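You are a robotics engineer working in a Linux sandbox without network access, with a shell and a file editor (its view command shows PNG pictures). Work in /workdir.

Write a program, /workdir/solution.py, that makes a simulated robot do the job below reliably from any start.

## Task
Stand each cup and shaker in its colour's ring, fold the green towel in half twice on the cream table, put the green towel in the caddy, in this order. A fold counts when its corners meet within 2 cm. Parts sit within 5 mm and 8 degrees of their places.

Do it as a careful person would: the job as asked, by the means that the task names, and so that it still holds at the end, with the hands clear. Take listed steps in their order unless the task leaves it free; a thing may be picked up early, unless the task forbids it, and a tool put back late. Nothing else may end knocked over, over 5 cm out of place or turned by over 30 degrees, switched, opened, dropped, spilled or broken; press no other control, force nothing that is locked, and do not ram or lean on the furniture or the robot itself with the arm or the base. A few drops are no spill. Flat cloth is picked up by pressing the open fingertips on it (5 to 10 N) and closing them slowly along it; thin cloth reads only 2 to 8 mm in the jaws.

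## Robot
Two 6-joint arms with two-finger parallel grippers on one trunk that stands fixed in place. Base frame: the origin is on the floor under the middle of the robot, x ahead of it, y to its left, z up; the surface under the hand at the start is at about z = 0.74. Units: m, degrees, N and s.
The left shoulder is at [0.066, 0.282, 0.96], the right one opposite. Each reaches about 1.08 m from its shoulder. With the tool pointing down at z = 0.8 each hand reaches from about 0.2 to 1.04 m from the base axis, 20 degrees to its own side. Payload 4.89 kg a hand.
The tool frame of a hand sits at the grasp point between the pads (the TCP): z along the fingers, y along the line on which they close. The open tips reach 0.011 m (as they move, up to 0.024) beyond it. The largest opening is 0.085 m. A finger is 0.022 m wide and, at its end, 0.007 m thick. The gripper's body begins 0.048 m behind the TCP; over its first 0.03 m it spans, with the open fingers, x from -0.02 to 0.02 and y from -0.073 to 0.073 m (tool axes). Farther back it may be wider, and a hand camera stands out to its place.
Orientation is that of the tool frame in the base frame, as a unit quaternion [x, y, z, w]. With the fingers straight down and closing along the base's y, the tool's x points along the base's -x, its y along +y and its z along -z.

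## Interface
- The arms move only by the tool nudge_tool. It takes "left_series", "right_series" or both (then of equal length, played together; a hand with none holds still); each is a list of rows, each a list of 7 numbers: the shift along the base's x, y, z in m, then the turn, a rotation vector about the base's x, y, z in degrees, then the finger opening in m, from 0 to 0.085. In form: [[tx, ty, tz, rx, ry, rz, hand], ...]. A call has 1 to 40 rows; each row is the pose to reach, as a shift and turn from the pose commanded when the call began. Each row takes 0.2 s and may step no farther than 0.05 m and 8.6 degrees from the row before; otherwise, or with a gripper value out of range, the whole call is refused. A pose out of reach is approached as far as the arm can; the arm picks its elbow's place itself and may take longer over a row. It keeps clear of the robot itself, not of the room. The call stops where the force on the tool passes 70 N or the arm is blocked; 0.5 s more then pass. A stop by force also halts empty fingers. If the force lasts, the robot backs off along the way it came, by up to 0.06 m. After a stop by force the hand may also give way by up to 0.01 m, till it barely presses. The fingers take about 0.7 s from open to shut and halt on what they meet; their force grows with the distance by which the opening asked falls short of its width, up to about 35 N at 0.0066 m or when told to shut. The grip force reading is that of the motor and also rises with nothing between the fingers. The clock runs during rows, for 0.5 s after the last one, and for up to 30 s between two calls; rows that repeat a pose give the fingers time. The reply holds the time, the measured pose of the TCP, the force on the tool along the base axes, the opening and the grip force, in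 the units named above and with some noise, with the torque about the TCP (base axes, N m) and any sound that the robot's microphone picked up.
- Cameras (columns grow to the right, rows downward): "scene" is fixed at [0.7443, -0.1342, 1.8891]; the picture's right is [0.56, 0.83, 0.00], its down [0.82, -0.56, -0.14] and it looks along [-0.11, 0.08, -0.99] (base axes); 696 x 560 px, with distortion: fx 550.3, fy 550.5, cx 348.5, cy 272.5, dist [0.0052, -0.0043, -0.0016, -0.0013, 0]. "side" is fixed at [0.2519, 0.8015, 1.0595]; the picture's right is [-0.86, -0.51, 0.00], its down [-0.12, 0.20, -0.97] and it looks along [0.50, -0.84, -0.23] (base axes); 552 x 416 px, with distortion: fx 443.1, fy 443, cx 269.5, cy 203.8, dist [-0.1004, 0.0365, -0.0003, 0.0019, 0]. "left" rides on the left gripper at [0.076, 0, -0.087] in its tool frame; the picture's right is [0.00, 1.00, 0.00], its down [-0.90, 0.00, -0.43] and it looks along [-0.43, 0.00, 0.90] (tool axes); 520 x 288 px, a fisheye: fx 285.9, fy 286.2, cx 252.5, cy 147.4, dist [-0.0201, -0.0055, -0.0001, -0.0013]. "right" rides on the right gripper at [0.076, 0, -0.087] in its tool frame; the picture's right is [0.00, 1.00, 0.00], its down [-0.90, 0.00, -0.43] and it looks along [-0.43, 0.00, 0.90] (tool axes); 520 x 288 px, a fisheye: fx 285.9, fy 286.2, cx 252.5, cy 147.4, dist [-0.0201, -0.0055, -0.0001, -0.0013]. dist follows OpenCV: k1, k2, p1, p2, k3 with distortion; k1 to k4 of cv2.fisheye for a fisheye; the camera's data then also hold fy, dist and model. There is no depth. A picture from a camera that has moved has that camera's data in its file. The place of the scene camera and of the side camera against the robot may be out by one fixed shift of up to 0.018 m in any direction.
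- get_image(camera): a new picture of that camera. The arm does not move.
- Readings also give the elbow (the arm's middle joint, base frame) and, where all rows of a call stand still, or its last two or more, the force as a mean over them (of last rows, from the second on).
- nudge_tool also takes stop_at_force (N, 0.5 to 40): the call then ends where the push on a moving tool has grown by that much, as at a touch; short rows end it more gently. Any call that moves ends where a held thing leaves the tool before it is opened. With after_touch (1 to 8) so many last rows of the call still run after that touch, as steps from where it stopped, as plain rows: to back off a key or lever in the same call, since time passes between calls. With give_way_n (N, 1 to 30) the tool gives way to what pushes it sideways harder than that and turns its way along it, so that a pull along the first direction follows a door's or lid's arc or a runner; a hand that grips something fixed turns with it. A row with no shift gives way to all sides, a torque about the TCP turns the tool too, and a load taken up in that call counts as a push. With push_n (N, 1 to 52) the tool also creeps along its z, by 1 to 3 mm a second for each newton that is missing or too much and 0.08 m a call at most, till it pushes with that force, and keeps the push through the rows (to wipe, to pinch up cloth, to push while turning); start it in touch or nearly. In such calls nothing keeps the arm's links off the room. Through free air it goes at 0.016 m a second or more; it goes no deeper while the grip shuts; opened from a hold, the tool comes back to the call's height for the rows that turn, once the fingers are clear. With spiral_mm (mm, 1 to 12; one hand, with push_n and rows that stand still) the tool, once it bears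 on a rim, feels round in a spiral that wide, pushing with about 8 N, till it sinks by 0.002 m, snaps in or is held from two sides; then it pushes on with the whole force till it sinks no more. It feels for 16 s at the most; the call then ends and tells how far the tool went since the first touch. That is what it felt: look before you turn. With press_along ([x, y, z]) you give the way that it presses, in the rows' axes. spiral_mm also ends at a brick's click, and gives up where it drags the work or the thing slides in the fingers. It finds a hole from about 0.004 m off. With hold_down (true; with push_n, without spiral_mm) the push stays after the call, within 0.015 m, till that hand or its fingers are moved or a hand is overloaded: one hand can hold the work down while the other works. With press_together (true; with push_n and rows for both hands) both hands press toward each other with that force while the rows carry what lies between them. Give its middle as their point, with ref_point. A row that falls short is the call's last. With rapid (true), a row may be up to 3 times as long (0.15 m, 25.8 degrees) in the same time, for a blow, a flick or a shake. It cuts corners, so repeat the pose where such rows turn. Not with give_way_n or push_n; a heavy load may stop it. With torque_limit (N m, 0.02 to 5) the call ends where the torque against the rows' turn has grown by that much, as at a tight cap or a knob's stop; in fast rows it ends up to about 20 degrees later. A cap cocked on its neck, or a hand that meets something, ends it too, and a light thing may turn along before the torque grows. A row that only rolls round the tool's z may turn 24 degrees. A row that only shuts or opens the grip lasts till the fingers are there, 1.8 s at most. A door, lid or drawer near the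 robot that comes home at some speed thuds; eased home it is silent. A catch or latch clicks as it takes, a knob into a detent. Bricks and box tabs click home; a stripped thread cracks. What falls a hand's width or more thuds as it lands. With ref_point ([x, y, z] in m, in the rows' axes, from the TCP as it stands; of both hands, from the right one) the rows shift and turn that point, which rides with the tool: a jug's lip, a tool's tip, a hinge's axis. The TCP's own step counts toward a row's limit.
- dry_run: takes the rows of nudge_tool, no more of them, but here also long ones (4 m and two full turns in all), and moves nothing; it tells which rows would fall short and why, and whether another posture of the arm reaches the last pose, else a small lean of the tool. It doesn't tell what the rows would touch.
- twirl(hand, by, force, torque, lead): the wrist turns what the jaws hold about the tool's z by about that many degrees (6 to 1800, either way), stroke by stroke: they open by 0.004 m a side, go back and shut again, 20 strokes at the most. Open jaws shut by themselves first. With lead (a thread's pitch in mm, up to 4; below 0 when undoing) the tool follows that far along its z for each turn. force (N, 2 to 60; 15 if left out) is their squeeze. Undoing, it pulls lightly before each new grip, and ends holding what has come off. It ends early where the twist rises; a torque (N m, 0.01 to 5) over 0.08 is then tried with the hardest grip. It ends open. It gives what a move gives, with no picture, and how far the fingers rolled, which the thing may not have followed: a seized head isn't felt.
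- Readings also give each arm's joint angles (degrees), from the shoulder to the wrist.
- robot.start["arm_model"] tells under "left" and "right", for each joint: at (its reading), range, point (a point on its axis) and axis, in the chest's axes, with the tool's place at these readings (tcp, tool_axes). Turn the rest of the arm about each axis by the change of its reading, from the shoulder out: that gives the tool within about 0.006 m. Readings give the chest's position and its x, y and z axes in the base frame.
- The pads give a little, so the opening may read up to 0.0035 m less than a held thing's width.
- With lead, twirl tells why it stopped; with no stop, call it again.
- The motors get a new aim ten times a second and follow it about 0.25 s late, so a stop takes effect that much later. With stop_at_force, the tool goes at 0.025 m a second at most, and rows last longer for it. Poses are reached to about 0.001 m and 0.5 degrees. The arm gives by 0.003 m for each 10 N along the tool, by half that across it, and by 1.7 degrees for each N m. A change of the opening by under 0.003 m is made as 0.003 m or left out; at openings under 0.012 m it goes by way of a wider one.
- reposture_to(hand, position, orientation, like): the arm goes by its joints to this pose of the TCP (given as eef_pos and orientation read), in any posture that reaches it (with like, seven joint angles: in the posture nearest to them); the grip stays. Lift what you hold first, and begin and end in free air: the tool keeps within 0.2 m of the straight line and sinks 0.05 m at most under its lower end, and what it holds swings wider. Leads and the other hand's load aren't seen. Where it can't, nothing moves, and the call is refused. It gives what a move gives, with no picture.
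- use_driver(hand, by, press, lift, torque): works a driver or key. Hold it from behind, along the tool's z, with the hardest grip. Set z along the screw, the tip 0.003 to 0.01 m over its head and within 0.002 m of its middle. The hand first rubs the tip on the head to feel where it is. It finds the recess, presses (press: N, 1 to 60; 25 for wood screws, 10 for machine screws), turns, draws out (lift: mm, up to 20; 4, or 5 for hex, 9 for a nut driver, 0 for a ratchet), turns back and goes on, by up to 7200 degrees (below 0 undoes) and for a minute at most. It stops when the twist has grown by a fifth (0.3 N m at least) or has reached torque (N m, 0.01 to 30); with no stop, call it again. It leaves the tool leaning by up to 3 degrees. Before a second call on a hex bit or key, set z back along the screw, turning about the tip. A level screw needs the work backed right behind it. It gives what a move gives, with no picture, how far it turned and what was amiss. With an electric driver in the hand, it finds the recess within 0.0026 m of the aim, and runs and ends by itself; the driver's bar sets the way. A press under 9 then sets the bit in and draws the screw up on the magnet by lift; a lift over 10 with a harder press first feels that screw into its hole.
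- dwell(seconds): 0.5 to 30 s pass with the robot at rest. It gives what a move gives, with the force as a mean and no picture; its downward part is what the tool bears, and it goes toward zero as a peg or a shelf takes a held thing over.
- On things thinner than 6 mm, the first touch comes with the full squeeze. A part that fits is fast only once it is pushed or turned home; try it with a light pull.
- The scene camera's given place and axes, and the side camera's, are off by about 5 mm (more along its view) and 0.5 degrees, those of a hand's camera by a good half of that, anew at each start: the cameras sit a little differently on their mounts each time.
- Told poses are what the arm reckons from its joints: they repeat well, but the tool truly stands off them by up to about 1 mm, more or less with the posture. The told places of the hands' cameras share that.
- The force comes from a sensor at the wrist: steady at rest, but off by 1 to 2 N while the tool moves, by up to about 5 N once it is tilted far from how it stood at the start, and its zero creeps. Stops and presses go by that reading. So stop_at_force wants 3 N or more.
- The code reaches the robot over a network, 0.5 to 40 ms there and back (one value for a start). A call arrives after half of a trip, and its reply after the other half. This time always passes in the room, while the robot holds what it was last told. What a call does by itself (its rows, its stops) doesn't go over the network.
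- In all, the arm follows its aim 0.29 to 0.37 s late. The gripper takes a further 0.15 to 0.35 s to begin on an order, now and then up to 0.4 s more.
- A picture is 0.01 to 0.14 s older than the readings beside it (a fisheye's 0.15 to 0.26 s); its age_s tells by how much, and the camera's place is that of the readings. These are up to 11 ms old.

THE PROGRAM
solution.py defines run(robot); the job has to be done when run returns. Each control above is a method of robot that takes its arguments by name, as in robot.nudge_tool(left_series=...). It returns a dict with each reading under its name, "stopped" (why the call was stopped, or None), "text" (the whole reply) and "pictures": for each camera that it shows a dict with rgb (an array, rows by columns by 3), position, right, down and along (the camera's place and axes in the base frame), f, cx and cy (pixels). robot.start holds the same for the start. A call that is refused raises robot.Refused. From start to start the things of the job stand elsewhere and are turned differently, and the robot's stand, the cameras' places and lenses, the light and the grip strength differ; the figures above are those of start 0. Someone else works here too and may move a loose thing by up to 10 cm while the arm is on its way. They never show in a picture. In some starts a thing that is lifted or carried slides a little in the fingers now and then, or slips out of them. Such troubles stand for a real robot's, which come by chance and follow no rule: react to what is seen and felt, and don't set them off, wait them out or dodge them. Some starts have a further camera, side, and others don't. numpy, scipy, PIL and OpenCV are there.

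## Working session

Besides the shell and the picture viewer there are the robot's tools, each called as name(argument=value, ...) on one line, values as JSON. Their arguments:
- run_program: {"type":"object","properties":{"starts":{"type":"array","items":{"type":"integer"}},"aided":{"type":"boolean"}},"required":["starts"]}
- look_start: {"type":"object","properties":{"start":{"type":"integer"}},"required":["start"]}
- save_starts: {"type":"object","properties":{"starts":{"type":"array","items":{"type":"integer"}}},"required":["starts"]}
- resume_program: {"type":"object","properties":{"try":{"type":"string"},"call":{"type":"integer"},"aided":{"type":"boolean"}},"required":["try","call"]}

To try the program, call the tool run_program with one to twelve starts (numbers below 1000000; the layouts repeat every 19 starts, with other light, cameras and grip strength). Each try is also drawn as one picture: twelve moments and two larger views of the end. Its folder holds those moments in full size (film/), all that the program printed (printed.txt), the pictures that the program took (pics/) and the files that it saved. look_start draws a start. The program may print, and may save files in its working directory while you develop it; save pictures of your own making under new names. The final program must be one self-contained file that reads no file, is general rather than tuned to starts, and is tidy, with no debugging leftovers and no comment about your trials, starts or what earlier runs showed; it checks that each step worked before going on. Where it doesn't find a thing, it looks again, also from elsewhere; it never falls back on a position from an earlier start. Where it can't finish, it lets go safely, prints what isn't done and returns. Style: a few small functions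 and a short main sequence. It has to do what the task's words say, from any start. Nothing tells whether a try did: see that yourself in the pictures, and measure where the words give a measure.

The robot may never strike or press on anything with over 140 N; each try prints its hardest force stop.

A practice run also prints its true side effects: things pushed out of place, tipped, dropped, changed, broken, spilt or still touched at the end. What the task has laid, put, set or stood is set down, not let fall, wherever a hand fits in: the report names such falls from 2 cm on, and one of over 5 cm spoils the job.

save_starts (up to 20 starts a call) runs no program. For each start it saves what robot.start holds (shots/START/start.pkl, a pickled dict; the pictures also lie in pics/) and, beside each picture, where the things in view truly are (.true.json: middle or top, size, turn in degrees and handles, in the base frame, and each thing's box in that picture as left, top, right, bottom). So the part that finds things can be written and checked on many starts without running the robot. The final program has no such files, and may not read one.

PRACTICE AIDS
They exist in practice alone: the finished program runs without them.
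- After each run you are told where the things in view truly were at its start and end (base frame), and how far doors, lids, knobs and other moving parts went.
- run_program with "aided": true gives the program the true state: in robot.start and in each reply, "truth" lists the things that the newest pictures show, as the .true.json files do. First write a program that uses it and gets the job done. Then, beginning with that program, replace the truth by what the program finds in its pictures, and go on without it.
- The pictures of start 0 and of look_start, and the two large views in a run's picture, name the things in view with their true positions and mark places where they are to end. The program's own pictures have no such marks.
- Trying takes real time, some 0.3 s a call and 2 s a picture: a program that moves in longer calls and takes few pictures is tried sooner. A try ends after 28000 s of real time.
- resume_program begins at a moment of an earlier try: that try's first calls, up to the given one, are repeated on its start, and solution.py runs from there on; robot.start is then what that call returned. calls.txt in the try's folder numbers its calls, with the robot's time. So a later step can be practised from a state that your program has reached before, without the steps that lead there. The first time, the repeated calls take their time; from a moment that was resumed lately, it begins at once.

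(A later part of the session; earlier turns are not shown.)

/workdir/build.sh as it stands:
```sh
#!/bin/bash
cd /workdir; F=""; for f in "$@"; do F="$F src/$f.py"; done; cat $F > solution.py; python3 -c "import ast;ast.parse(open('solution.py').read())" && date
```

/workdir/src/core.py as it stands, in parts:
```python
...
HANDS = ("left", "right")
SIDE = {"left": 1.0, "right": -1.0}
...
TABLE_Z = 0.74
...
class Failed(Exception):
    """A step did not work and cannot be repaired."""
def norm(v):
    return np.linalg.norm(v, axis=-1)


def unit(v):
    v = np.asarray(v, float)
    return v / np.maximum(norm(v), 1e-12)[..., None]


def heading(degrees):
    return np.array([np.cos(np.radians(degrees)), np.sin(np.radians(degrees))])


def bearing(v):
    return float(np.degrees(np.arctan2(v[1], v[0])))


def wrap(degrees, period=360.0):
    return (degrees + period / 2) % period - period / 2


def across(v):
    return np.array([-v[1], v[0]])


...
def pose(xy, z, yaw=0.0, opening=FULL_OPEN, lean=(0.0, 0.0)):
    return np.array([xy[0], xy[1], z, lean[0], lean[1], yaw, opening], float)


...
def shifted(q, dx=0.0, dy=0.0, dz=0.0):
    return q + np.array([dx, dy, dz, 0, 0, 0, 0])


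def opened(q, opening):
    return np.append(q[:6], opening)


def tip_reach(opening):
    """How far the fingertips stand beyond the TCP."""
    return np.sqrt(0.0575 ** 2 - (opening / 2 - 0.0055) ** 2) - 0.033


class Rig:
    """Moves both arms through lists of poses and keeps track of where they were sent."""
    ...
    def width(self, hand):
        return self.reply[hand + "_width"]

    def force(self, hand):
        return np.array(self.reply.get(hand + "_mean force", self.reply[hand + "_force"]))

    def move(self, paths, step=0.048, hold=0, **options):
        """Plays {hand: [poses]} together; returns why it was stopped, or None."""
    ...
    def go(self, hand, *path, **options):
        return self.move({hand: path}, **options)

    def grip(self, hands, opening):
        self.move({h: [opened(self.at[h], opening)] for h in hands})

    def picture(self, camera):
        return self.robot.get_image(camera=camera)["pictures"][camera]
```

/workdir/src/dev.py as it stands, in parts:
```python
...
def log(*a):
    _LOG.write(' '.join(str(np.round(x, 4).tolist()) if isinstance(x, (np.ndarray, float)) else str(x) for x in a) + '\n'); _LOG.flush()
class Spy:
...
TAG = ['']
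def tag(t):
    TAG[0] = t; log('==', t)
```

View /workdir/v/o.png

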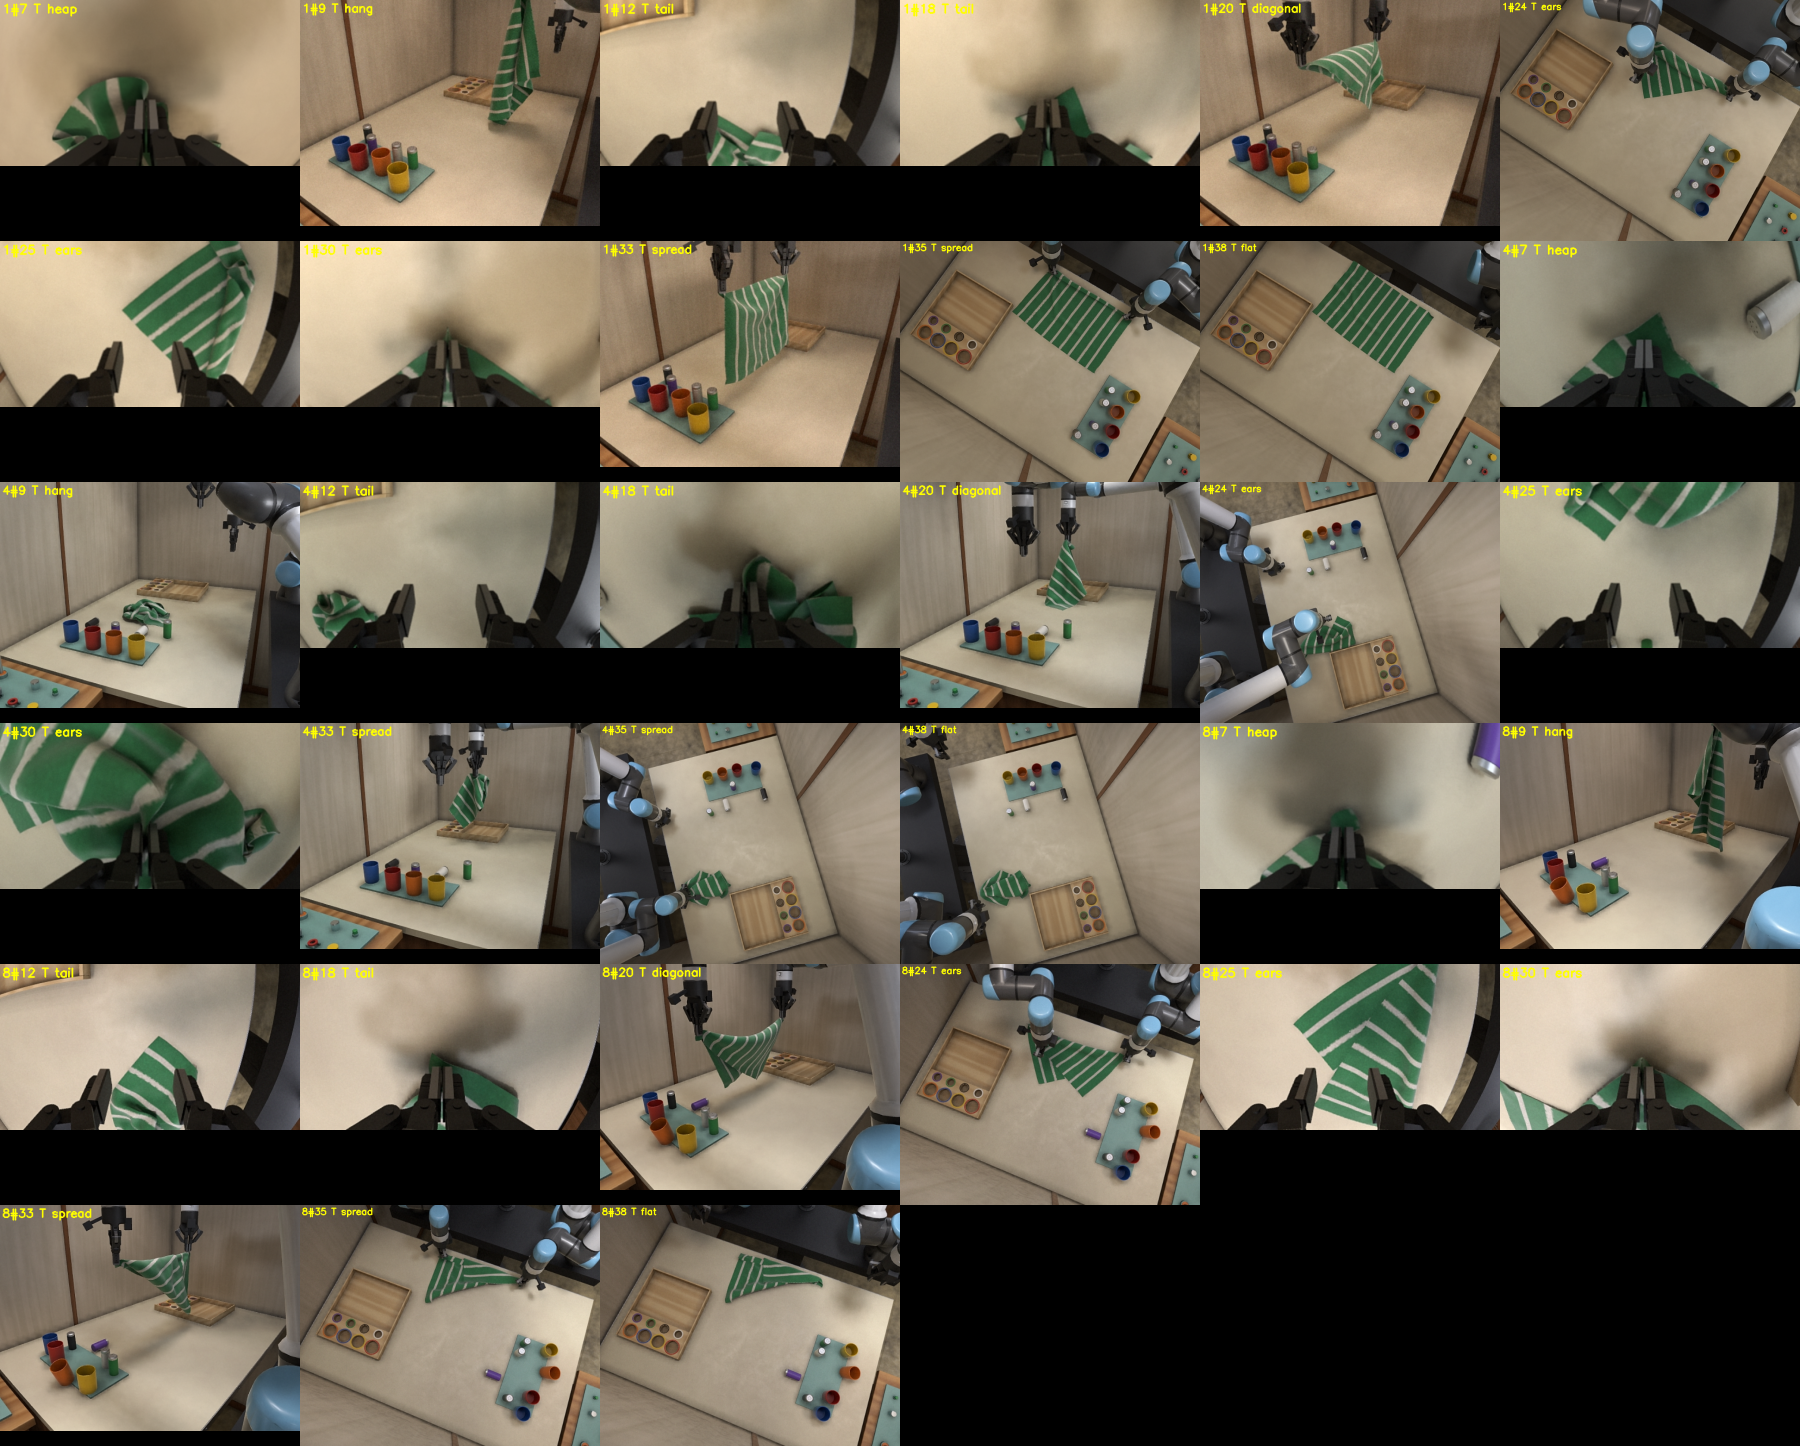

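```bash
cd /workdir; cat > src/exp3.py <<'EOF'
import os
START = int(os.getcwd().split('start')[-1].split('_')[0]) if 'start' in os.getcwd() else 0
V = {0: (0.04, 0.001, 1), 1: (0.04, 0.001, 4), 2: (0.06, 0.001, 1), 3: (0.06, 0.001, 4), 4: (0.05, 0.001, 2), 5: (0.04, 0.003, 1), 6: (0.05, 0.002, 2), 7: (0.03, 0.001, 2)}[START % 8]

def corners(rig, cam='scene'):
    rig.picture(cam)
    return np.array(rig.robot.truth['green towel']['own_corners'])

def park(h): return pose((0.36, SIDE[h] * 0.36), 1.05, 0, 0.04)

def pinch(rig, spots, layers=1):
    w, press, n = V
    todo = dict(spots)
    for k in range(3):
        def at(h, dz, w): return pose(spots[h][0], TABLE_Z + 0.0013 * layers + tip_reach(w) + dz, spots[h][1], w)
        rig.move({h: [at(h, 0.07, w)] * (k == 0) + [at(h, 0.008, w)] for h in todo})
        rig.move({h: [at(h, -press, w)] for h in todo}, step=0.005)
        rig.move({h: [at(h, -press, v) for v in np.linspace(w, 0, n + 1)[1:]] for h in todo})
        rig.move({h: [at(h, 0.015, 0)] for h in todo}, step=0.02)
        log('WIDTH', TAG[0], V, 'try', k, [rig.width(h) for h in todo])
        todo = [h for h in todo if rig.width(h) < 0.0005]
        if not todo: return
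        w += 0.012; press += 0.001
    raise Failed('pinch')

def pair(c, beta, half, z, yaws=None):
    yaws = yaws or (beta - 180, beta)
    return {h: pose(np.array(c) + SIDE[h] * half * heading(beta), z, yaws[i], 0) for i, h in enumerate(HANDS)}
def path(*ps): return {h: [p[h] for p in ps] for h in HANDS}

def overview(rig, c):
    rig.move({h: [shifted(rig.at[h], dz=0.08), pose((c[0], c[1] + SIDE[h] * 0.16), 1.05, -90 * SIDE[h], lean=(0, -SIDE[h] * 0))] for h in HANDS}, hold=1)
    rig.picture('left'); rig.picture('side'); return corners(rig, 'right')

def drape(rig, a, b, length, centre, beta, layers):
    if (a - b)[1] < 0: a, b = b, a
    u = unit(a - b); b0 = bearing(u); half = norm(a - b) / 2 - 0.02; m = (a + b) / 2
    pinch(rig, {'left': (m + half * u, b0 - 180), 'right': (m - half * u, b0)}, layers)
    corners(rig, 'right')
    d = heading(beta + 90); top = TABLE_Z + 0.024 + length / 2 + 0.01
    rig.move(path(pair(m, b0, half, top), pair(centre - d * length * 0.3, beta, half, top)), step=0.035, hold=1)
    corners(rig, 'side')
    rig.move(path(pair(centre + d * (length * 0.25 - 0.03), beta, half, 0.80), pair(centre + d * length * 0.25, beta, half, 0.773)), step=0.03)
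    corners(rig, 'side')
    rig.grip(HANDS, 0.025)

def run(robot):
    try: run2(robot)
    except Failed as e: log('FAILED', e)

def run2(robot):
    rig = Rig(Spy(robot)); tr = rig.robot.truth
    T = np.array(tr['cream table']['top'])[:2]
    tag('T heap')
    c = overview(rig, np.array(tr['green towel']['centre'])); m = np.array(tr['green towel']['centre'])
    u = unit((m - c[3])[:2])
    rig.go('right', park('right'))
    pinch(rig, {'left': (c[3, :2] + 0.025 * u, wrap(bearing(u) + 45, 180) - 45)})
    x0 = T[0] - 0.2; yc = T[1] + 0.04
    tag('T hang')
    q = rig.at['left']
    rig.go('left', pose(q, 1.0, q[5], 0), pose((x0, yc - 0.15), 1.37, -90, 0), hold=1)
    corners(rig, 'side')
    rig.go('left', pose((x0, yc - 0.10), 1.30, -90, 0), pose((x0, yc + 0.12), 1.08, -90, 0), pose((x0, yc + 0.27), 0.98, -90, 0), step=0.04)
    tag('T tail')
    rig.go('right', pose((x0, yc - 0.12), 0.98, 90), hold=1)
    c = corners(rig, 'right')
    u = unit((c[3] - c[1])[:2])
    pinch(rig, {'right': (c[1, :2] + 0.02 * u, bearing(u))})
    tag('T diagonal')
    def both(x, z, half=0.262, yaw=None): return pair((x, yc), 90, half, z, yaw)
    rig.move(path(both(x0, 1.0, 0.23), both(T[0] + 0.05, 1.08)), hold=1)
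    corners(rig, 'side')
    rig.move(path(both(T[0] + 0.0, 1.02), both(T[0] - 0.18, 0.84), both(T[0] - 0.28, 0.775)), step=0.04)
    rig.grip(['right'], 0.04)
    rig.go('right', shifted(rig.at['right'], dz=0.1), pose((T[0] - 0.1, yc - 0.08), 1.03, 90), hold=1)
    tag('T ears')
    c = corners(rig, 'right')
    e1, e2 = unit((c[3] - c[0])[:2]), unit((c[1] - c[0])[:2]); u = unit(e1 + e2)
    pinch(rig, {'right': (c[0, :2] + 0.025 * u, bearing(u) % 360 - 45 * 0 if bearing(u) % 360 < 170 else bearing(u) % 360 - 180)})
    tag('T spread')
    turn = bearing(e1) % 360 - 90
    yaws = (-90 - turn, rig.at['right'][5] - turn)
    rig.move({h: [shifted(rig.at[h], dz=0.2)] for h in HANDS})
    rig.move(path(both(T[0] - 0.1, 1.1, 0.135, yaws), both(T[0] + 0.08, 1.27, 0.14, yaws)), hold=1)
    corners(rig, 'side')
    rig.move(path(both(T[0] + 0.08, 1.22, 0.14, yaws), both(T[0] - 0.24, 0.84, 0.14, yaws), both(T[0] - 0.33, 0.772, 0.14, yaws)), step=0.04)
    rig.grip(HANDS, 0.04)
    tag('T flat')
    c = overview(rig, (T[0] - 0.1, yc))[:, :2]
    if tr['green towel']['lies_open'] < 0.9: return
    tag('T fold1')
    drape(rig, (c[0] + c[1]) / 2, (c[2] + c[3]) / 2, 0.48, np.array([T[0] - 0.12, yc]), 135, 1)
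    c = overview(rig, (T[0] - 0.12, yc))[:, :2]
    log('FOLD1', c[0] - c[1], c[3] - c[2])
    tag('T fold2')
    mid = c.mean(0); back = across(unit(c[0] + c[1] - c[2] - c[3])); back *= np.sign(back @ heading(225))
    drape(rig, mid, mid + 0.235 * back, 0.32, np.array([T[0] - 0.12, yc]), 90, 2)
    c = overview(rig, (T[0] - 0.12, yc))[:, :2]
    log('FOLD2', c - c.mean(0))
EOF
./build.sh core dev exp3
```

```text
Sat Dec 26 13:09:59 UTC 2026
```

run_program(starts=[0,1,2,3,4,5,6,7], aided=true)

```text
start 0: the program ran to its end; ended at 62 s after 41 calls; force stops 0; side effects: none; picture: runs/006_start0/film.png
truly, at the start (base frame, m): red picnic cup middle [0.746, 0.391, 0.783], turned -90.0 degrees; yellow picnic cup middle [0.576, 0.391, 0.783], turned -90.0 degrees; blue picnic cup middle [0.885, 0.379, 0.78], turned 60.0 degrees; orange picnic cup middle [0.661, 0.391, 0.783], turned -90.0 degrees; salt shaker middle [0.726, 0.213, 0.756], turned -1.0 degrees; pepper shaker middle [0.842, 0.274, 0.784], turned 76.0 degrees; herb shaker middle [0.576, 0.306, 0.784], turned -90.0 degrees; spice shaker middle [0.778, 0.325, 0.784], turned 13.0 degrees; green towel middle [0.666, 0.052, 0.762], its own corners [[0.666, 0.12, 0.741], [0.765, -0.012, 0.743], [0.693, 0.018, 0.794], [0.605, 0.182, 0.741]], 24% lying open; cream table top [0.639, -0.039, 0.74], turned 90.0 degrees; caddy top [0.642, -0.429, 0.746], turned -90.0 degrees; cup board middle [0.704, 0.351, 0.744], turned -90.0 degrees; caddy middle [0.704, -0.429, 0.758], turned -90.0 degrees; green outlet valve middle [0.689, 0.665, 0.757], turned -90.0 degrees
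truly, at the end (base frame, m): red picnic cup middle [0.746, 0.391, 0.783], turned -90.0 degrees; yellow picnic cup middle [0.576, 0.392, 0.783], turned -90.0 degrees; blue picnic cup middle [0.885, 0.379, 0.78], turned 59.0 degrees; orange picnic cup middle [0.661, 0.392, 0.783], turned -90.0 degrees; salt shaker middle [0.726, 0.213, 0.756], turned -1.0 degrees; pepper shaker middle [0.842, 0.274, 0.784], turned 75.0 degrees; herb shaker middle [0.576, 0.307, 0.784], turned -90.0 degrees; spice shaker middle [0.778, 0.325, 0.784], turned 12.0 degrees; green towel middle [0.656, -0.109, 0.765], its own corners [[0.655, -0.125, 0.741], [0.659, -0.034, 0.742], [0.684, -0.184, 0.742], [0.687, -0.153, 0.761]], 17% lying open; cream table top [0.639, -0.039, 0.74], turned 90.0 degrees; caddy top [0.642, -0.429, 0.746], turned -90.0 degrees

start 1: the program ran to its end; ended at 92 s after 41 calls; force stops 0; side effects: none; picture: runs/006_start1/film.png
truly, at the start (base frame, m): red picnic cup middle [0.777, 0.386, 0.783], turned -91.0 degrees; yellow picnic cup middle [0.607, 0.389, 0.783], turned -91.0 degrees; blue picnic cup middle [0.862, 0.384, 0.783], turned -91.0 degrees; orange picnic cup middle [0.698, 0.363, 0.783], turned 80.0 degrees; salt shaker middle [0.691, 0.303, 0.784], turned -91.0 degrees; pepper shaker middle [0.864, 0.27, 0.784], turned -142.0 degrees; herb shaker middle [0.632, 0.297, 0.784], turned -155.0 degrees; spice shaker middle [0.796, 0.312, 0.784], turned 156.0 degrees; green towel middle [0.699, -0.051, 0.763], its own corners [[0.741, 0.027, 0.741], [0.79, -0.123, 0.742], [0.714, -0.108, 0.81], [0.62, 0.071, 0.742]], 24% lying open; cream table top [0.639, -0.039, 0.74], turned 90.0 degrees; caddy top [0.642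, -0.429, 0.746], turned -90.0 degrees; cup board middle [0.734, 0.347, 0.744], turned -91.0 degrees; caddy middle [0.704, -0.429, 0.758], turned -90.0 degrees
truly, at the end (base frame, m): red picnic cup middle [0.777, 0.386, 0.783], turned -91.0 degrees; yellow picnic cup middle [0.607, 0.389, 0.783], turned -91.0 degrees; blue picnic cup middle [0.862, 0.384, 0.783], turned -91.0 degrees; orange picnic cup middle [0.698, 0.363, 0.783], turned 80.0 degrees; salt shaker middle [0.691, 0.303, 0.784], turned -91.0 degrees; pepper shaker middle [0.864, 0.27, 0.784], turned -142.0 degrees; herb shaker middle [0.632, 0.297, 0.784], turned -155.0 degrees; spice shaker middle [0.796, 0.312, 0.784], turned 156.0 degrees; green towel middle [0.483, -0.003, 0.742], its own corners [[0.322, -0.154, 0.755], [0.689, -0.192, 0.741], [0.728, 0.139, 0.741], [0.329, 0.163, 0.743]], 88% lying open; cream table top [0.639, -0.039, 0.74], turned 90.0 degrees; caddy top [0.642, -0.429, 0.746], turned -90.0 degrees; cup board middle [0.734, 0.347, 0.744], turned -91.0 degrees; caddy middle [0.704, -0.429, 0.758], turned -90.0 degrees

start 2: the program crashed; ended at 24 s after 17 calls; force stops 0; side effects: picnic towel is still touched; picture: runs/006_start2/film.png
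truly, at the start (base frame, m): red picnic cup middle [0.702, 0.319, 0.783], turned -93.0 degrees; yellow picnic cup middle [0.532, 0.327, 0.783], turned -93.0 degrees; blue picnic cup middle [0.773, 0.338, 0.783], turned 85.0 degrees; orange picnic cup middle [0.617, 0.323, 0.783], turned -93.0 degrees; salt shaker middle [0.582, 0.249, 0.784], turned -10.0 degrees; pepper shaker middle [0.787, 0.21, 0.784], turned 5.0 degrees; herb shaker middle [0.528, 0.242, 0.784], turned -93.0 degrees; spice shaker middle [0.721, 0.255, 0.784], turned 70.0 degrees; green towel middle [0.665, -0.093, 0.762], its own corners [[0.695, -0.024, 0.741], [0.749, -0.178, 0.744], [0.688, -0.137, 0.783], [0.649, 0.045, 0.741]], 25% lying open; cream table top [0.589, -0.139, 0.74], turned 90.0 degrees; caddy top [0.592, -0.529, 0.746], turned -90.0 degrees; cup board middle [0.658, 0.281, 0.744], turned -93.0 degrees; green outlet valve middle [0.639, 0.565, 0.757], turned -90.0 degrees; chrome valve cover middle [0.709, 0.565, 0.759], turned -90.0 degrees; orange plunger middle [0.844, 0.565, 0.797], turned -90.0 degrees; yellow ball cage middle [0.639, 0.645, 0.759], turned -90.0 degrees
truly, at the end (base frame, m): red picnic cup middle [0.702, 0.319, 0.783], turned -93.0 degrees; yellow picnic cup middle [0.532, 0.327, 0.783], turned -93.0 degrees; blue picnic cup middle [0.773, 0.338, 0.783], turned 85.0 degrees; orange picnic cup middle [0.617, 0.323, 0.783], turned -93.0 degrees; salt shaker middle [0.582, 0.249, 0.784], turned -10.0 degrees; pepper shaker middle [0.787, 0.21, 0.784], turned 5.0 degrees; herb shaker middle [0.528, 0.242, 0.784], turned -93.0 degrees; spice shaker middle [0.721, 0.255, 0.784], turned 70.0 degrees; green towel middle [0.444, -0.18, 0.994], its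 own corners [[0.437, -0.194, 0.994], [0.392, -0.132, 0.741], [0.503, -0.161, 0.823], [0.429, -0.165, 1.257]], 10% lying open; cream table top [0.589, -0.139, 0.74], turned 90.0 degrees; caddy top [0.592, -0.529, 0.746], turned -90.0 degrees
Traceback (most recent call last):
  File "solution.py", line 239, in run
    try: run2(robot)
         ~~~~^^^^^^^
  File "solution.py", line 260, in run2
    pinch(rig, {'right': (c[1, :2] + 0.02 * u, bearing(u))})
    ~~~~~^^^^^^^^^^^^^^^^^^^^^^^^^^^^^^^^^^^^^^^^^^^^^^^^^^^
  File "solution.py", line 208, in pinch
    rig.move({h: [at(h, -press, w)] for h in todo}, step=0.005)
    ~~~~~~~~^^^^^^^^^^^^^^^^^^^^^^^^^^^^^^^^^^^^^^^^^^^^^^^^^^^
  File "solution.py", line 121, in move
    stop = self._play(hands, rows[:count], options)
  File "solution.py", line 140, in _play
    self.reply = self.robot.nudge_tool(**series, **options)
                 ~~~~~~~~~~~~~~~~~~~~~^^^^^^^^^^^^^^^^^^^^^
  File "solution.py", line 175, in call
    o = f(**kw); s.note(o)
Refused: row 1 steps farther than a row can; nothing moved

start 3: the program ran to its end; ended at 65 s after 37 calls; force stops 0; side effects: none; picture: runs/006_start3/film.png
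truly, at the start (base frame, m): red picnic cup middle [0.744, 0.344, 0.781], turned 112.0 degrees; yellow picnic cup middle [0.576, 0.343, 0.781], turned 170.0 degrees; blue picnic cup middle [0.864, 0.287, 0.783], turned -81.0 degrees; orange picnic cup middle [0.661, 0.291, 0.783], turned -90.0 degrees; salt shaker middle [0.627, 0.222, 0.784], turned -13.0 degrees; pepper shaker middle [0.831, 0.206, 0.784], turned -90.0 degrees; herb shaker middle [0.592, 0.115, 0.756], turned 0.0 degrees; spice shaker middle [0.78, 0.112, 0.756], turned -178.0 degrees; green towel middle [0.731, -0.136, 0.762], its own corners [[0.741, -0.062, 0.746], [0.825, -0.203, 0.746], [0.761, -0.186, 0.793], [0.697, -0.008, 0.741]], 22% lying open; cream table top [0.639, -0.139, 0.74], turned 90.0 degrees; caddy top [0.642, -0.529, 0.746], turned -90.0 degrees; cup board middle [0.704, 0.251, 0.744], turned -90.0 degrees; caddy middle [0.704, -0.529, 0.758], turned -90.0 degrees
truly, at the end (base frame, m): red picnic cup middle [0.744, 0.344, 0.781], turned 112.0 degrees; yellow picnic cup middle [0.576, 0.343, 0.781], turned 170.0 degrees; blue picnic cup middle [0.864, 0.287, 0.783], turned -81.0 degrees; orange picnic cup middle [0.661, 0.291, 0.783], turned -90.0 degrees; salt shaker middle [0.627, 0.222, 0.784], turned -13.0 degrees; pepper shaker middle [0.831, 0.206, 0.784], turned -90.0 degrees; herb shaker middle [0.592, 0.115, 0.756], turned 0.0 degrees; spice shaker middle [0.78, 0.112, 0.756], turned -178.0 degrees; green towel middle [0.398, -0.224, 0.76], its own corners [[0.542, -0.286, 0.741], [0.456, -0.238, 0.742], [0.452, -0.251, 0.743], [0.564, -0.173, 0.741]], 20% lying open; cream table top [0.639, -0.139, 0.74], turned 90.0 degrees; caddy top [0.642, -0.529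, 0.746], turned -90.0 degrees; cup board middle [0.704, 0.251, 0.744], turned -90.0 degrees; caddy middle [0.704, -0.529, 0.758], turned -90.0 degrees

start 4: the program crashed; ended at 28 s after 16 calls; force stops 0; side effects: none; picture: runs/006_start4/film.png
truly, at the start (base frame, m): red picnic cup middle [0.746, 0.291, 0.783], turned -90.0 degrees; yellow picnic cup middle [0.576, 0.291, 0.783], turned -90.0 degrees; blue picnic cup middle [0.854, 0.274, 0.783], turned -73.0 degrees; orange picnic cup middle [0.661, 0.291, 0.783], turned -90.0 degrees; salt shaker middle [0.635, 0.118, 0.756], turned 180.0 degrees; pepper shaker middle [0.863, 0.12, 0.756], turned 0.0 degrees; herb shaker middle [0.535, 0.096, 0.776], turned -54.0 degrees; spice shaker middle [0.7, 0.209, 0.784], turned 36.0 degrees; green towel middle [0.712, -0.085, 0.762], its own corners [[0.694, -0.012, 0.748], [0.825, -0.098, 0.743], [0.756, -0.181, 0.759], [0.578, -0.002, 0.741]], 24% lying open; cream table top [0.639, -0.139, 0.74], turned 90.0 degrees; caddy top [0.642, -0.529, 0.746], turned -90.0 degrees; caddy middle [0.704, -0.529, 0.758], turned -90.0 degrees; cup board middle [0.704, 0.251, 0.744], turned -90.0 degrees
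truly, at the end (base frame, m): red picnic cup middle [0.746, 0.291, 0.783], turned -90.0 degrees; yellow picnic cup middle [0.576, 0.291, 0.783], turned -90.0 degrees; blue picnic cup middle [0.854, 0.274, 0.783], turned -73.0 degrees; orange picnic cup middle [0.661, 0.291, 0.783], turned -90.0 degrees; salt shaker middle [0.635, 0.118, 0.756], turned 180.0 degrees; pepper shaker middle [0.863, 0.12, 0.756], turned 0.0 degrees; herb shaker middle [0.535, 0.096, 0.776], turned -54.0 degrees; spice shaker middle [0.7, 0.209, 0.784], turned 36.0 degrees; green towel middle [0.619, -0.103, 0.76], its own corners [[0.455, -0.045, 0.749], [0.788, -0.053, 0.746], [0.703, -0.234, 0.741], [0.407, -0.082, 0.741]], 33% lying open; cream table top [0.639, -0.139, 0.74], turned 90.0 degrees; caddy top [0.642, -0.529, 0.746], turned -90.0 degrees
Traceback (most recent call last):
  File "solution.py", line 239, in run
    try: run2(robot)
         ~~~~^^^^^^^
  File "solution.py", line 260, in run2
    pinch(rig, {'right': (c[1, :2] + 0.02 * u, bearing(u))})
    ~~~~~^^^^^^^^^^^^^^^^^^^^^^^^^^^^^^^^^^^^^^^^^^^^^^^^^^^
  File "solution.py", line 207, in pinch
    rig.move({h: [at(h, 0.07, w)] * (k == 0) + [at(h, 0.008, w)] for h in todo})
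    ~~~~~~~~^^^^^^^^^^^^^^^^^^^^^^^^^^^^^^^^^^^^^^^^^^^^^^^^^^^^^^^^^^^^^^^^^^^^
  File "solution.py", line 121, in move
    stop = self._play(hands, rows[:count], options)
  File "solution.py", line 140, in _play
    self.reply = self.robot.nudge_tool(**series, **options)
                 ~~~~~~~~~~~~~~~~~~~~~^^^^^^^^^^^^^^^^^^^^^
  File "solution.py", line 175, in call
    o = f(**kw); s.note(o)
Refused: the rows must be a list of 1 to 40 entries

start 5: the program ran to its end; ended at 68 s after 37 calls; force stops 0; side effects: none; picture: runs/006_start5/film.png
truly, at the start (base frame, m): red picnic cup middle [0.745, 0.447, 0.78], turned -172.0 degrees; yellow picnic cup middle [0.621, 0.416, 0.783], turned 117.0 degrees; blue picnic cup middle [0.842, 0.447, 0.78], turned 84.0 degrees; orange picnic cup middle [0.731, 0.355, 0.783], turned 177.0 degrees; salt shaker middle [0.798, 0.376, 0.784], turned -165.0 degrees; pepper shaker middle [0.803, 0.211, 0.756], turned 1.0 degrees; herb shaker middle [0.482, 0.288, 0.756], turned -90.0 degrees; spice shaker middle [0.737, 0.225, 0.756], turned 2.0 degrees; green towel middle [0.708, -0.006, 0.759], its own corners [[0.734, 0.066, 0.741], [0.815, -0.035, 0.745], [0.74, -0.05, 0.791], [0.621, 0.097, 0.742]], 24% lying open; cream table top [0.639, -0.039, 0.74], turned 90.0 degrees; caddy top [0.642, -0.429, 0.746], turned -90.0 degrees; cup board middle [0.704, 0.351, 0.744], turned -90.0 degrees; green outlet valve middle [0.689, 0.665, 0.757], turned -90.0 degrees; chrome valve cover middle [0.759, 0.665, 0.759], turned -90.0 degrees
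truly, at the end (base frame, m): red picnic cup middle [0.745, 0.447, 0.78], turned -172.0 degrees; yellow picnic cup middle [0.621, 0.416, 0.783], turned 117.0 degrees; blue picnic cup middle [0.842, 0.447, 0.78], turned 84.0 degrees; orange picnic cup middle [0.731, 0.355, 0.783], turned 177.0 degrees; salt shaker middle [0.798, 0.376, 0.784], turned -165.0 degrees; pepper shaker middle [0.803, 0.211, 0.756], turned 1.0 degrees; herb shaker middle [0.482, 0.299, 0.756], turned -90.0 degrees; spice shaker middle [0.737, 0.225, 0.756], turned 2.0 degrees; green towel middle [0.35, -0.083, 0.752], its own corners [[0.372, -0.105, 0.774], [0.405, -0.08, 0.742], [0.319, -0.067, 0.754], [0.311, 0.108, 0.753]], 25% lying open; cream table top [0.639, -0.039, 0.74], turned 90.0 degrees; caddy top [0.642, -0.429, 0.746], turned -90.0 degrees; cup board middle [0.704, 0.351, 0.744], turned -90.0 degrees; caddy middle [0.704, -0.429, 0.758], turned -90.0 degrees

start 6: the program ran to its end; ended at 42 s after 26 calls; force stops 0; side effects: picnic towel is still touched; picture: runs/006_start6/film.png
truly, at the start (base frame, m): red picnic cup middle [0.752, 0.282, 0.783], turned 172.0 degrees; yellow picnic cup middle [0.597, 0.222, 0.783], turned -82.0 degrees; blue picnic cup middle [0.849, 0.259, 0.783], turned -82.0 degrees; orange picnic cup middle [0.681, 0.234, 0.783], turned -82.0 degrees; salt shaker middle [0.72, 0.123, 0.784], turned 34.0 degrees; pepper shaker middle [0.877, 0.199, 0.784], turned 68.0 degrees; herb shaker middle [0.78, 0.209, 0.784], turned -1.0 degrees; spice shaker middle [0.812, 0.161, 0.784], turned -55.0 degrees; green towel middle [0.725, -0.101, 0.762], its own corners [[0.782, -0.037, 0.741], [0.8, -0.18, 0.745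], [0.739, -0.14, 0.799], [0.705, 0.039, 0.741]], 24% lying open; cream table top [0.639, -0.189, 0.74], turned 90.0 degrees; caddy top [0.642, -0.579, 0.746], turned -90.0 degrees; caddy middle [0.704, -0.579, 0.758], turned -90.0 degrees
truly, at the end (base frame, m): red picnic cup middle [0.752, 0.282, 0.783], turned 172.0 degrees; yellow picnic cup middle [0.597, 0.222, 0.783], turned -82.0 degrees; blue picnic cup middle [0.849, 0.259, 0.783], turned -82.0 degrees; orange picnic cup middle [0.681, 0.234, 0.783], turned -82.0 degrees; salt shaker middle [0.72, 0.123, 0.784], turned 34.0 degrees; pepper shaker middle [0.877, 0.199, 0.784], turned 68.0 degrees; herb shaker middle [0.78, 0.209, 0.784], turned -1.0 degrees; spice shaker middle [0.812, 0.161, 0.784], turned -55.0 degrees; green towel middle [0.555, -0.142, 0.903], its own corners [[0.595, -0.185, 0.869], [0.633, -0.161, 0.743], [0.548, -0.101, 0.778], [0.545, -0.146, 1.186]], 10% lying open; cream table top [0.639, -0.189, 0.74], turned 90.0 degrees; caddy top [0.642, -0.579, 0.746], turned -90.0 degrees

start 7: the program ran to its end; ended at 82 s after 45 calls; force stops 0; side effects: none; picture: runs/006_start7/film.png
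truly, at the start (base frame, m): red picnic cup middle [0.701, 0.466, 0.783], turned 30.0 degrees; yellow picnic cup middle [0.526, 0.441, 0.783], turned -90.0 degrees; blue picnic cup middle [0.831, 0.431, 0.781], turned 49.0 degrees; orange picnic cup middle [0.612, 0.495, 0.78], turned -111.0 degrees; salt shaker middle [0.686, 0.332, 0.784], turned -58.0 degrees; pepper shaker middle [0.775, 0.266, 0.756], turned 180.0 degrees; herb shaker middle [0.544, 0.374, 0.784], turned -179.0 degrees; spice shaker middle [0.694, 0.39, 0.784], turned -166.0 degrees; green towel middle [0.692, 0.011, 0.76], its own corners [[0.713, 0.078, 0.746], [0.797, -0.039, 0.744], [0.724, -0.025, 0.786], [0.614, 0.132, 0.741]], 26% lying open; cream table top [0.589, 0.011, 0.74], turned 90.0 degrees; caddy top [0.592, -0.379, 0.746], turned -90.0 degrees; cup board middle [0.654, 0.401, 0.744], turned -90.0 degrees; caddy middle [0.654, -0.379, 0.758], turned -90.0 degrees
truly, at the end (base frame, m): red picnic cup middle [0.701, 0.466, 0.783], turned 30.0 degrees; yellow picnic cup middle [0.526, 0.441, 0.783], turned -90.0 degrees; blue picnic cup middle [0.831, 0.431, 0.781], turned 49.0 degrees; orange picnic cup middle [0.612, 0.495, 0.78], turned -111.0 degrees; salt shaker middle [0.686, 0.332, 0.784], turned -58.0 degrees; pepper shaker middle [0.775, 0.266, 0.756], turned 180.0 degrees; herb shaker middle [0.544, 0.374, 0.784], turned -179.0 degrees; spice shaker middle [0.694, 0.39, 0.784], turned -166.0 degrees; green towel middle [0.407, 0.072, 0.742], its own corners [[0.28, -0.1, 0.755], [0.649, -0.079, 0.742], [0.618, 0.253, 0.746], [0.284, 0.179, 0.755]], 85% lying open; cream table top [0.589, 0.011, 0.74], turned 90.0 degrees; caddy top [0.592, -0.379, 0.746],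 turned -90.0 degrees; cup board middle [0.654, 0.401, 0.744], turned -90.0 degrees; caddy middle [0.654, -0.379, 0.758], turned -90.0 degrees
```

```bash
cd /workdir; for s in 0 1 2 3 4 5 6 7; do echo S$s; grep -e WIDTH -e stopped -e FAIL runs/006_start$s/log.txt | sed 's/real=[0-9]*//; s/(the read.*|/|/; s/; the comm.*| /|/' | cut -c1-140; done; grep -A12 "T tail" runs/006_start2/log.txt | cut -c1-200;  grep -A4 "T hang" runs/006_start[46]/log.txt | cut -c1-200
```

```text
S0
#9 nudge t=13.3   stopped in row 1 (left hand): the held thing left the tool|l [0.6147, 0.1596, 0.7787] F[-0.3, -0.1, 0.1] w0.0000
WIDTH T heap (0.04, 0.001, 1) try 0 [0.0]
WIDTH T heap (0.04, 0.001, 1) try 1 [0.0013]
#22 nudge t=35.0   stopped in row 1 (right hand): the held thing left the tool|r [0.3998, -0.107, 0.7779] F[-0.3, 0.0, -0.5] w0.0015
WIDTH T tail (0.04, 0.001, 1) try 0 [0.0015]
WIDTH T ears (0.04, 0.001, 1) try 0 [0.0015]
#34 nudge t=57.1   stopped in row 9 (left hand): the held thing left the tool|r [0.5496, 0.013, 1.0498] F[0.0, 0.4, -0.2] w0.0013
#36 nudge t=59.3   stopped in row 8 (right hand): the held thing left the tool|r [0.709, -0.1311, 1.2095] F[-0.2, 0.4, -0.5] w0.0000
S1
WIDTH T heap (0.04, 0.001, 4) try 0 [0.0]
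WIDTH T heap (0.04, 0.001, 4) try 1 [0.0024]
WIDTH T tail (0.04, 0.001, 4) try 0 [0.0024]
WIDTH T ears (0.04, 0.001, 4) try 0 [0.0024]
S2
WIDTH T heap (0.06, 0.001, 1) try 0 [0.0024]
S3
WIDTH T heap (0.06, 0.001, 4) try 0 [0.0027]
#16 nudge t=26.1   stopped in row 4 (left hand): the held thing left the tool|r [0.5643, -0.2317, 0.7584] F[-0.4, -0.6, 4.6] w0.0625
WIDTH T tail (0.06, 0.001, 4) try 0 [0.0032]
WIDTH T ears (0.06, 0.001, 4) try 0 [0.0035]
S4
WIDTH T heap (0.05, 0.001, 2) try 0 [0.002]
#10 nudge t=21.6   stopped in row 11 (left hand): the held thing left the tool|l [0.5181, -0.1328, 1.1872] F[0.2, 0.3, -0.2] w0.0000
S5
WIDTH T heap (0.04, 0.003, 1) try 0 [0.002]
WIDTH T tail (0.04, 0.003, 1) try 0 [0.0024]
#19 nudge t=34.3   stopped in row 9 (right hand): the held thing left the tool|r [0.4422, -0.2277, 0.9994] F[-0.5, 0.4, -0.2] w0.0000
WIDTH T ears (0.04, 0.003, 1) try 0 [0.0024]
S6
WIDTH T heap (0.05, 0.002, 2) try 0 [0.0016]
WIDTH T tail (0.05, 0.002, 2) try 0 [0.0]
WIDTH T tail (0.05, 0.002, 2) try 1 [0.0]
WIDTH T tail (0.05, 0.002, 2) try 2 [0.0]
FAILED pinch
S7
WIDTH T heap (0.03, 0.001, 2) try 0 [0.0]
WIDTH T heap (0.03, 0.001, 2) try 1 [0.002]
WIDTH T tail (0.03, 0.001, 2) try 0 [0.0]
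WIDTH T tail (0.03, 0.001, 2) try 1 [0.002]
WIDTH T ears (0.03, 0.001, 2) try 0 [0.002]
== T tail
#13 nudge t=21.8 real=56   | r [0.3884, -0.2206, 0.981] F[0.2, -0.7, 0.2] w0.0852
#14 pic right T tail [[0.436, -0.193, 0.995], [0.393, -0.131, 0.741], [0.507, -0.167, 0.823], [0.429, -0.165, 1.257]] 0.1
#15 nudge t=22.6 real=61   | r [0.3884, -0.2207, 0.981] F[0.2, -0.7, 0.5] w0.0852
#16 nudge t=24.1 real=67   | r [0.3884, -0.2207, 0.981] F[0.2, -0.5, 0.2] w0.0604
runs/006_start4/log.txt:== T hang
runs/006_start4/log.txt-#10 nudge t=21.6 real=47  stopped in row 11 (left hand): the held thing left the tool; the commanded pose is now the | l [0.5181, -0.1328, 1.1872] F[0.2, 0.3, -0.2] w0.0000
runs/006_start4/log.txt:#11 pic side T hang [[0.455, -0.045, 0.749], [0.788, -0.053, 0.746], [0.703, -0.234, 0.741], [0.407, -0.082, 0.741]] 0.33
runs/006_start4/log.txt-#12 nudge t=23.1 real=50   | l [0.4625, -0.1783, 1.2647] F[-0.2, 0.4, -0.4] w0.0000
runs/006_start4/log.txt-== T tail
runs/006_start4/log.txt-#13 nudge t=26.7 real=54   | r [0.4351, -0.2247, 0.9825] F[0.2, -0.3, 0.1] w0.0851
runs/006_start4/log.txt-#14 pic right T tail [[0.455, -0.045, 0.749], [0.788, -0.053, 0.746], [0.703, -0.234, 0.741], [0.407, -0.082, 0.741]] 0.33
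--
runs/006_start6/log.txt:== T hang
runs/006_start6/log.txt-#10 nudge t=17.4 real=42   | l [0.5542, -0.1635, 1.2105] F[0.3, -0.1, -0.3] w0.0016
runs/006_start6/log.txt:#11 pic side T hang [[0.57, -0.18, 0.865], [0.633, -0.16, 0.744], [0.544, -0.095, 0.781], [0.551, -0.143, 1.178]] 0.11
runs/006_start6/log.txt-#12 nudge t=18.4 real=47   | l [0.5458, -0.1679, 1.215] F[0.0, 0.2, -0.8] w0.0016
runs/006_start6/log.txt-== T tail
runs/006_start6/log.txt-#13 nudge t=22.3 real=64   | r [0.4386, -0.269, 0.9799] F[-0.4, 0.1, 0.0] w0.0852
runs/006_start6/log.txt-#14 pic right T tail [[0.584, -0.237, 0.876], [0.633, -0.161, 0.743], [0.548, -0.102, 0.777], [0.547, -0.148, 1.184]] 0.12
```

```bash
cd /workdir; cat > src/exp4.py <<'EOF'
import os
def claim():
    for k in range(100):
        try:
            os.close(os.open(f'/workdir/claim/{k}', os.O_CREAT | os.O_EXCL)); return k
        except FileExistsError: pass
def corners(rig, cam='scene'):
    rig.picture(cam)
    return np.array(rig.robot.truth['green towel']['own_corners'])
def pinch(rig, h, xy, yaw, w, press, n, push):
    def at(dz, w): return pose(xy, TABLE_Z + 0.0013 + tip_reach(w) + dz, yaw, w)
    rig.go(h, at(0.07, w), at(0.008, w))
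    rig.go(h, at(-press, w), step=0.005)
    if push: rig.go(h, *[opened(rig.at[h], v) for v in np.linspace(w, 0, n + 1)[1:]], push_n=push)
    else: rig.go(h, *[at(-press, v) for v in np.linspace(w, 0, n + 1)[1:]])
    rig.go(h, at(0.02, 0), step=0.02)
def run(robot):
    K = claim(); log('K', K, time.time())
    rig = Rig(Spy(robot)); tr = rig.robot.truth
    tag('T')
    w, press, n, push = [(0.04, 0.001, 2, 0), (0.07, 0.001, 2, 0), (0.07, 0.001, 3, 7), (0.055, 0.001, 1, 0)][K % 4]
    for trial in range(4):
        rig.move({h: [shifted(rig.at[h], dz=0.0), pose((0.40, SIDE[h] * 0.3), 0.95, -90 * SIDE[h], 0.0)] for h in HANDS})
        c = corners(rig)[:, :2]; m = c.mean(0)
        h, o = [('right', 'left'), ('left', 'right')][trial % 2]
        if trial < 2:
            k = [1, 0][trial]; e1 = unit(c[[2, 3][trial]] - c[k]); e2 = unit(c[1 - k] - c[k]); u = unit(e1 + e2); g = c[k] + [0.02, 0.032][trial] * u
        else:
            e = [(c[1] + c[2]) / 2, (c[0] + c[3]) / 2][trial - 2]; u = unit(m - e); g = e + 0.02 * u
        yaw = wrap(bearing(u))
        pinch(rig, h, g, yaw, w, press, n, push)
        c2 = corners(rig, h)
        pin = g + 0.25 * u
        rig.go(o, pose(pin, 0.85, -90 * SIDE[o], 0), pose(pin, 0.77, -90 * SIDE[o], 0))
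        rig.go(o, pose(pin, 0.758, -90 * SIDE[o], 0), step=0.004)
        F = []; w0 = rig.width(h); q = rig.at[h].copy()
        for i in range(1, 12):
            stop = rig.go(h, shifted(q, *(-u * 0.005 * i), 0.004 * i))
            F.append(round(float(norm(rig.force(h))), 1))
            if stop or rig.width(h) < 0.0004 or F[-1] > 12: break
        log('RESULT', (w, press, n, push), 'trial', trial, 'w0', w0, 'w', rig.width(h), F, bool(stop))
        rig.go(o, shifted(rig.at[o], dz=0.1))
        rig.go(h, pose(rig.at[h], 0.772, yaw, 0)); rig.grip([h], 0.04); rig.go(h, shifted(rig.at[h], dz=0.1))
    log('END', time.time())
EOF
mkdir -p claim; rm -f claim/*; ./build.sh core dev exp4
```

```text
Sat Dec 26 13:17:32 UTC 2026
```

resume_program(try="005_start1", call=39, aided=true)

```text
start 1: the program ran to its end; ended at 209 s after 90 calls; force stops 1, the hardest at 70 N; side effects: none; picture: runs/007_start1/film.png
truly, at the start (base frame, m): red picnic cup middle [0.777, 0.386, 0.783], turned -91.0 degrees; yellow picnic cup middle [0.607, 0.389, 0.783], turned -91.0 degrees; blue picnic cup middle [0.862, 0.384, 0.783], turned -91.0 degrees; orange picnic cup middle [0.698, 0.363, 0.783], turned 80.0 degrees; salt shaker middle [0.691, 0.303, 0.784], turned -91.0 degrees; pepper shaker middle [0.864, 0.27, 0.784], turned -142.0 degrees; herb shaker middle [0.632, 0.297, 0.784], turned -155.0 degrees; spice shaker middle [0.796, 0.312, 0.784], turned 156.0 degrees; green towel middle [0.699, -0.051, 0.763], its own corners [[0.741, 0.027, 0.741], [0.79, -0.123, 0.742], [0.714, -0.108, 0.81], [0.62, 0.071, 0.742]], 24% lying open; cream table top [0.639, -0.039, 0.74], turned 90.0 degrees; caddy top [0.642, -0.429, 0.746], turned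 -90.0 degrees; cup board middle [0.734, 0.347, 0.744], turned -91.0 degrees; caddy middle [0.704, -0.429, 0.758], turned -90.0 degrees
truly, at the end (base frame, m): red picnic cup middle [0.777, 0.386, 0.783], turned -91.0 degrees; yellow picnic cup middle [0.607, 0.389, 0.783], turned -91.0 degrees; blue picnic cup middle [0.862, 0.384, 0.783], turned -91.0 degrees; orange picnic cup middle [0.698, 0.363, 0.783], turned 80.0 degrees; salt shaker middle [0.691, 0.303, 0.784], turned -91.0 degrees; pepper shaker middle [0.864, 0.27, 0.784], turned -142.0 degrees; herb shaker middle [0.632, 0.297, 0.784], turned -155.0 degrees; spice shaker middle [0.796, 0.312, 0.784], turned 156.0 degrees; green towel middle [0.459, 0.025, 0.743], its own corners [[0.635, 0.239, 0.747], [0.572, -0.232, 0.741], [0.252, -0.171, 0.741], [0.391, 0.28, 0.761]], 89% lying open; cream table top [0.639, -0.039, 0.74], turned 90.0 degrees; caddy top [0.661, -0.422, 0.746], turned -93.0 degrees; cup board middle [0.734, 0.347, 0.744], turned -91.0 degrees
```

resume_program(try="005_start1", call=39, aided=true)

```text
start 1: the program ran to its end; ended at 196 s after 91 calls; force stops 1, the hardest at 70 N; side effects: none; picture: runs/008_start1/film.png
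truly, at the start (base frame, m): red picnic cup middle [0.777, 0.386, 0.783], turned -91.0 degrees; yellow picnic cup middle [0.607, 0.389, 0.783], turned -91.0 degrees; blue picnic cup middle [0.862, 0.384, 0.783], turned -91.0 degrees; orange picnic cup middle [0.698, 0.363, 0.783], turned 80.0 degrees; salt shaker middle [0.691, 0.303, 0.784], turned -91.0 degrees; pepper shaker middle [0.864, 0.27, 0.784], turned -142.0 degrees; herb shaker middle [0.632, 0.297, 0.784], turned -155.0 degrees; spice shaker middle [0.796, 0.312, 0.784], turned 156.0 degrees; green towel middle [0.699, -0.051, 0.763], its own corners [[0.741, 0.027, 0.741], [0.79, -0.123, 0.742], [0.714, -0.108, 0.81], [0.62, 0.071, 0.742]], 24% lying open; cream table top [0.639, -0.039, 0.74], turned 90.0 degrees; caddy top [0.642, -0.429, 0.746], turned -90.0 degrees; cup board middle [0.734, 0.347, 0.744], turned -91.0 degrees; caddy middle [0.704, -0.429, 0.758], turned -90.0 degrees
truly, at the end (base frame, m): red picnic cup middle [0.777, 0.386, 0.783], turned -91.0 degrees; yellow picnic cup middle [0.607, 0.389, 0.783], turned -91.0 degrees; blue picnic cup middle [0.862, 0.384, 0.783], turned -91.0 degrees; orange picnic cup middle [0.698, 0.363, 0.783], turned 80.0 degrees; salt shaker middle [0.691, 0.303, 0.784], turned -91.0 degrees; pepper shaker middle [0.864, 0.27, 0.784], turned -142.0 degrees; herb shaker middle [0.632, 0.297, 0.784], turned -155.0 degrees; spice shaker middle [0.796, 0.312, 0.784], turned 156.0 degrees; green towel middle [0.495, -0.019, 0.744], its own corners [[0.657, 0.178, 0.75], [0.571, -0.255, 0.741], [0.33, -0.234, 0.741], [0.437, 0.226, 0.761]], 67% lying open; cream table top [0.639, -0.039, 0.74], turned 90.0 degrees; caddy top [0.67, -0.432, 0.746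], turned -93.0 degrees; cup board middle [0.734, 0.347, 0.744], turned -91.0 degrees; caddy middle [0.732, -0.435, 0.758], turned -93.0 degrees
```

resume_program(try="005_start1", call=39, aided=true)

```text
start 1: the program ran to its end; ended at 201 s after 93 calls; force stops 1, the hardest at 70 N; side effects: none; picture: runs/009_start1/film.png
truly, at the start (base frame, m): red picnic cup middle [0.777, 0.386, 0.783], turned -91.0 degrees; yellow picnic cup middle [0.607, 0.389, 0.783], turned -91.0 degrees; blue picnic cup middle [0.862, 0.384, 0.783], turned -91.0 degrees; orange picnic cup middle [0.698, 0.363, 0.783], turned 80.0 degrees; salt shaker middle [0.691, 0.303, 0.784], turned -91.0 degrees; pepper shaker middle [0.864, 0.27, 0.784], turned -142.0 degrees; herb shaker middle [0.632, 0.297, 0.784], turned -155.0 degrees; spice shaker middle [0.796, 0.312, 0.784], turned 156.0 degrees; green towel middle [0.699, -0.051, 0.763], its own corners [[0.741, 0.027, 0.741], [0.79, -0.123, 0.742], [0.714, -0.108, 0.81], [0.62, 0.071, 0.742]], 24% lying open; cream table top [0.639, -0.039, 0.74], turned 90.0 degrees; caddy top [0.642, -0.429, 0.746], turned -90.0 degrees; cup board middle [0.734, 0.347, 0.744], turned -91.0 degrees; caddy middle [0.704, -0.429, 0.758], turned -90.0 degrees
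truly, at the end (base frame, m): red picnic cup middle [0.777, 0.386, 0.783], turned -91.0 degrees; yellow picnic cup middle [0.607, 0.389, 0.783], turned -91.0 degrees; blue picnic cup middle [0.862, 0.384, 0.783], turned -91.0 degrees; orange picnic cup middle [0.698, 0.363, 0.783], turned 80.0 degrees; salt shaker middle [0.691, 0.303, 0.784], turned -91.0 degrees; pepper shaker middle [0.864, 0.27, 0.784], turned -142.0 degrees; herb shaker middle [0.632, 0.297, 0.784], turned -155.0 degrees; spice shaker middle [0.796, 0.312, 0.784], turned 156.0 degrees; green towel middle [0.497, -0.014, 0.744], its own corners [[0.649, 0.207, 0.754], [0.607, -0.261, 0.742], [0.319, -0.231, 0.741], [0.405, 0.228, 0.761]], 80% lying open; cream table top [0.639, -0.039, 0.74], turned 90.0 degrees; caddy top [0.657, -0.436, 0.746], turned -91.0 degrees; cup board middle [0.734, 0.347, 0.744], turned -91.0 degrees; caddy middle [0.719, -0.436, 0.758], turned -91.0 degrees
```

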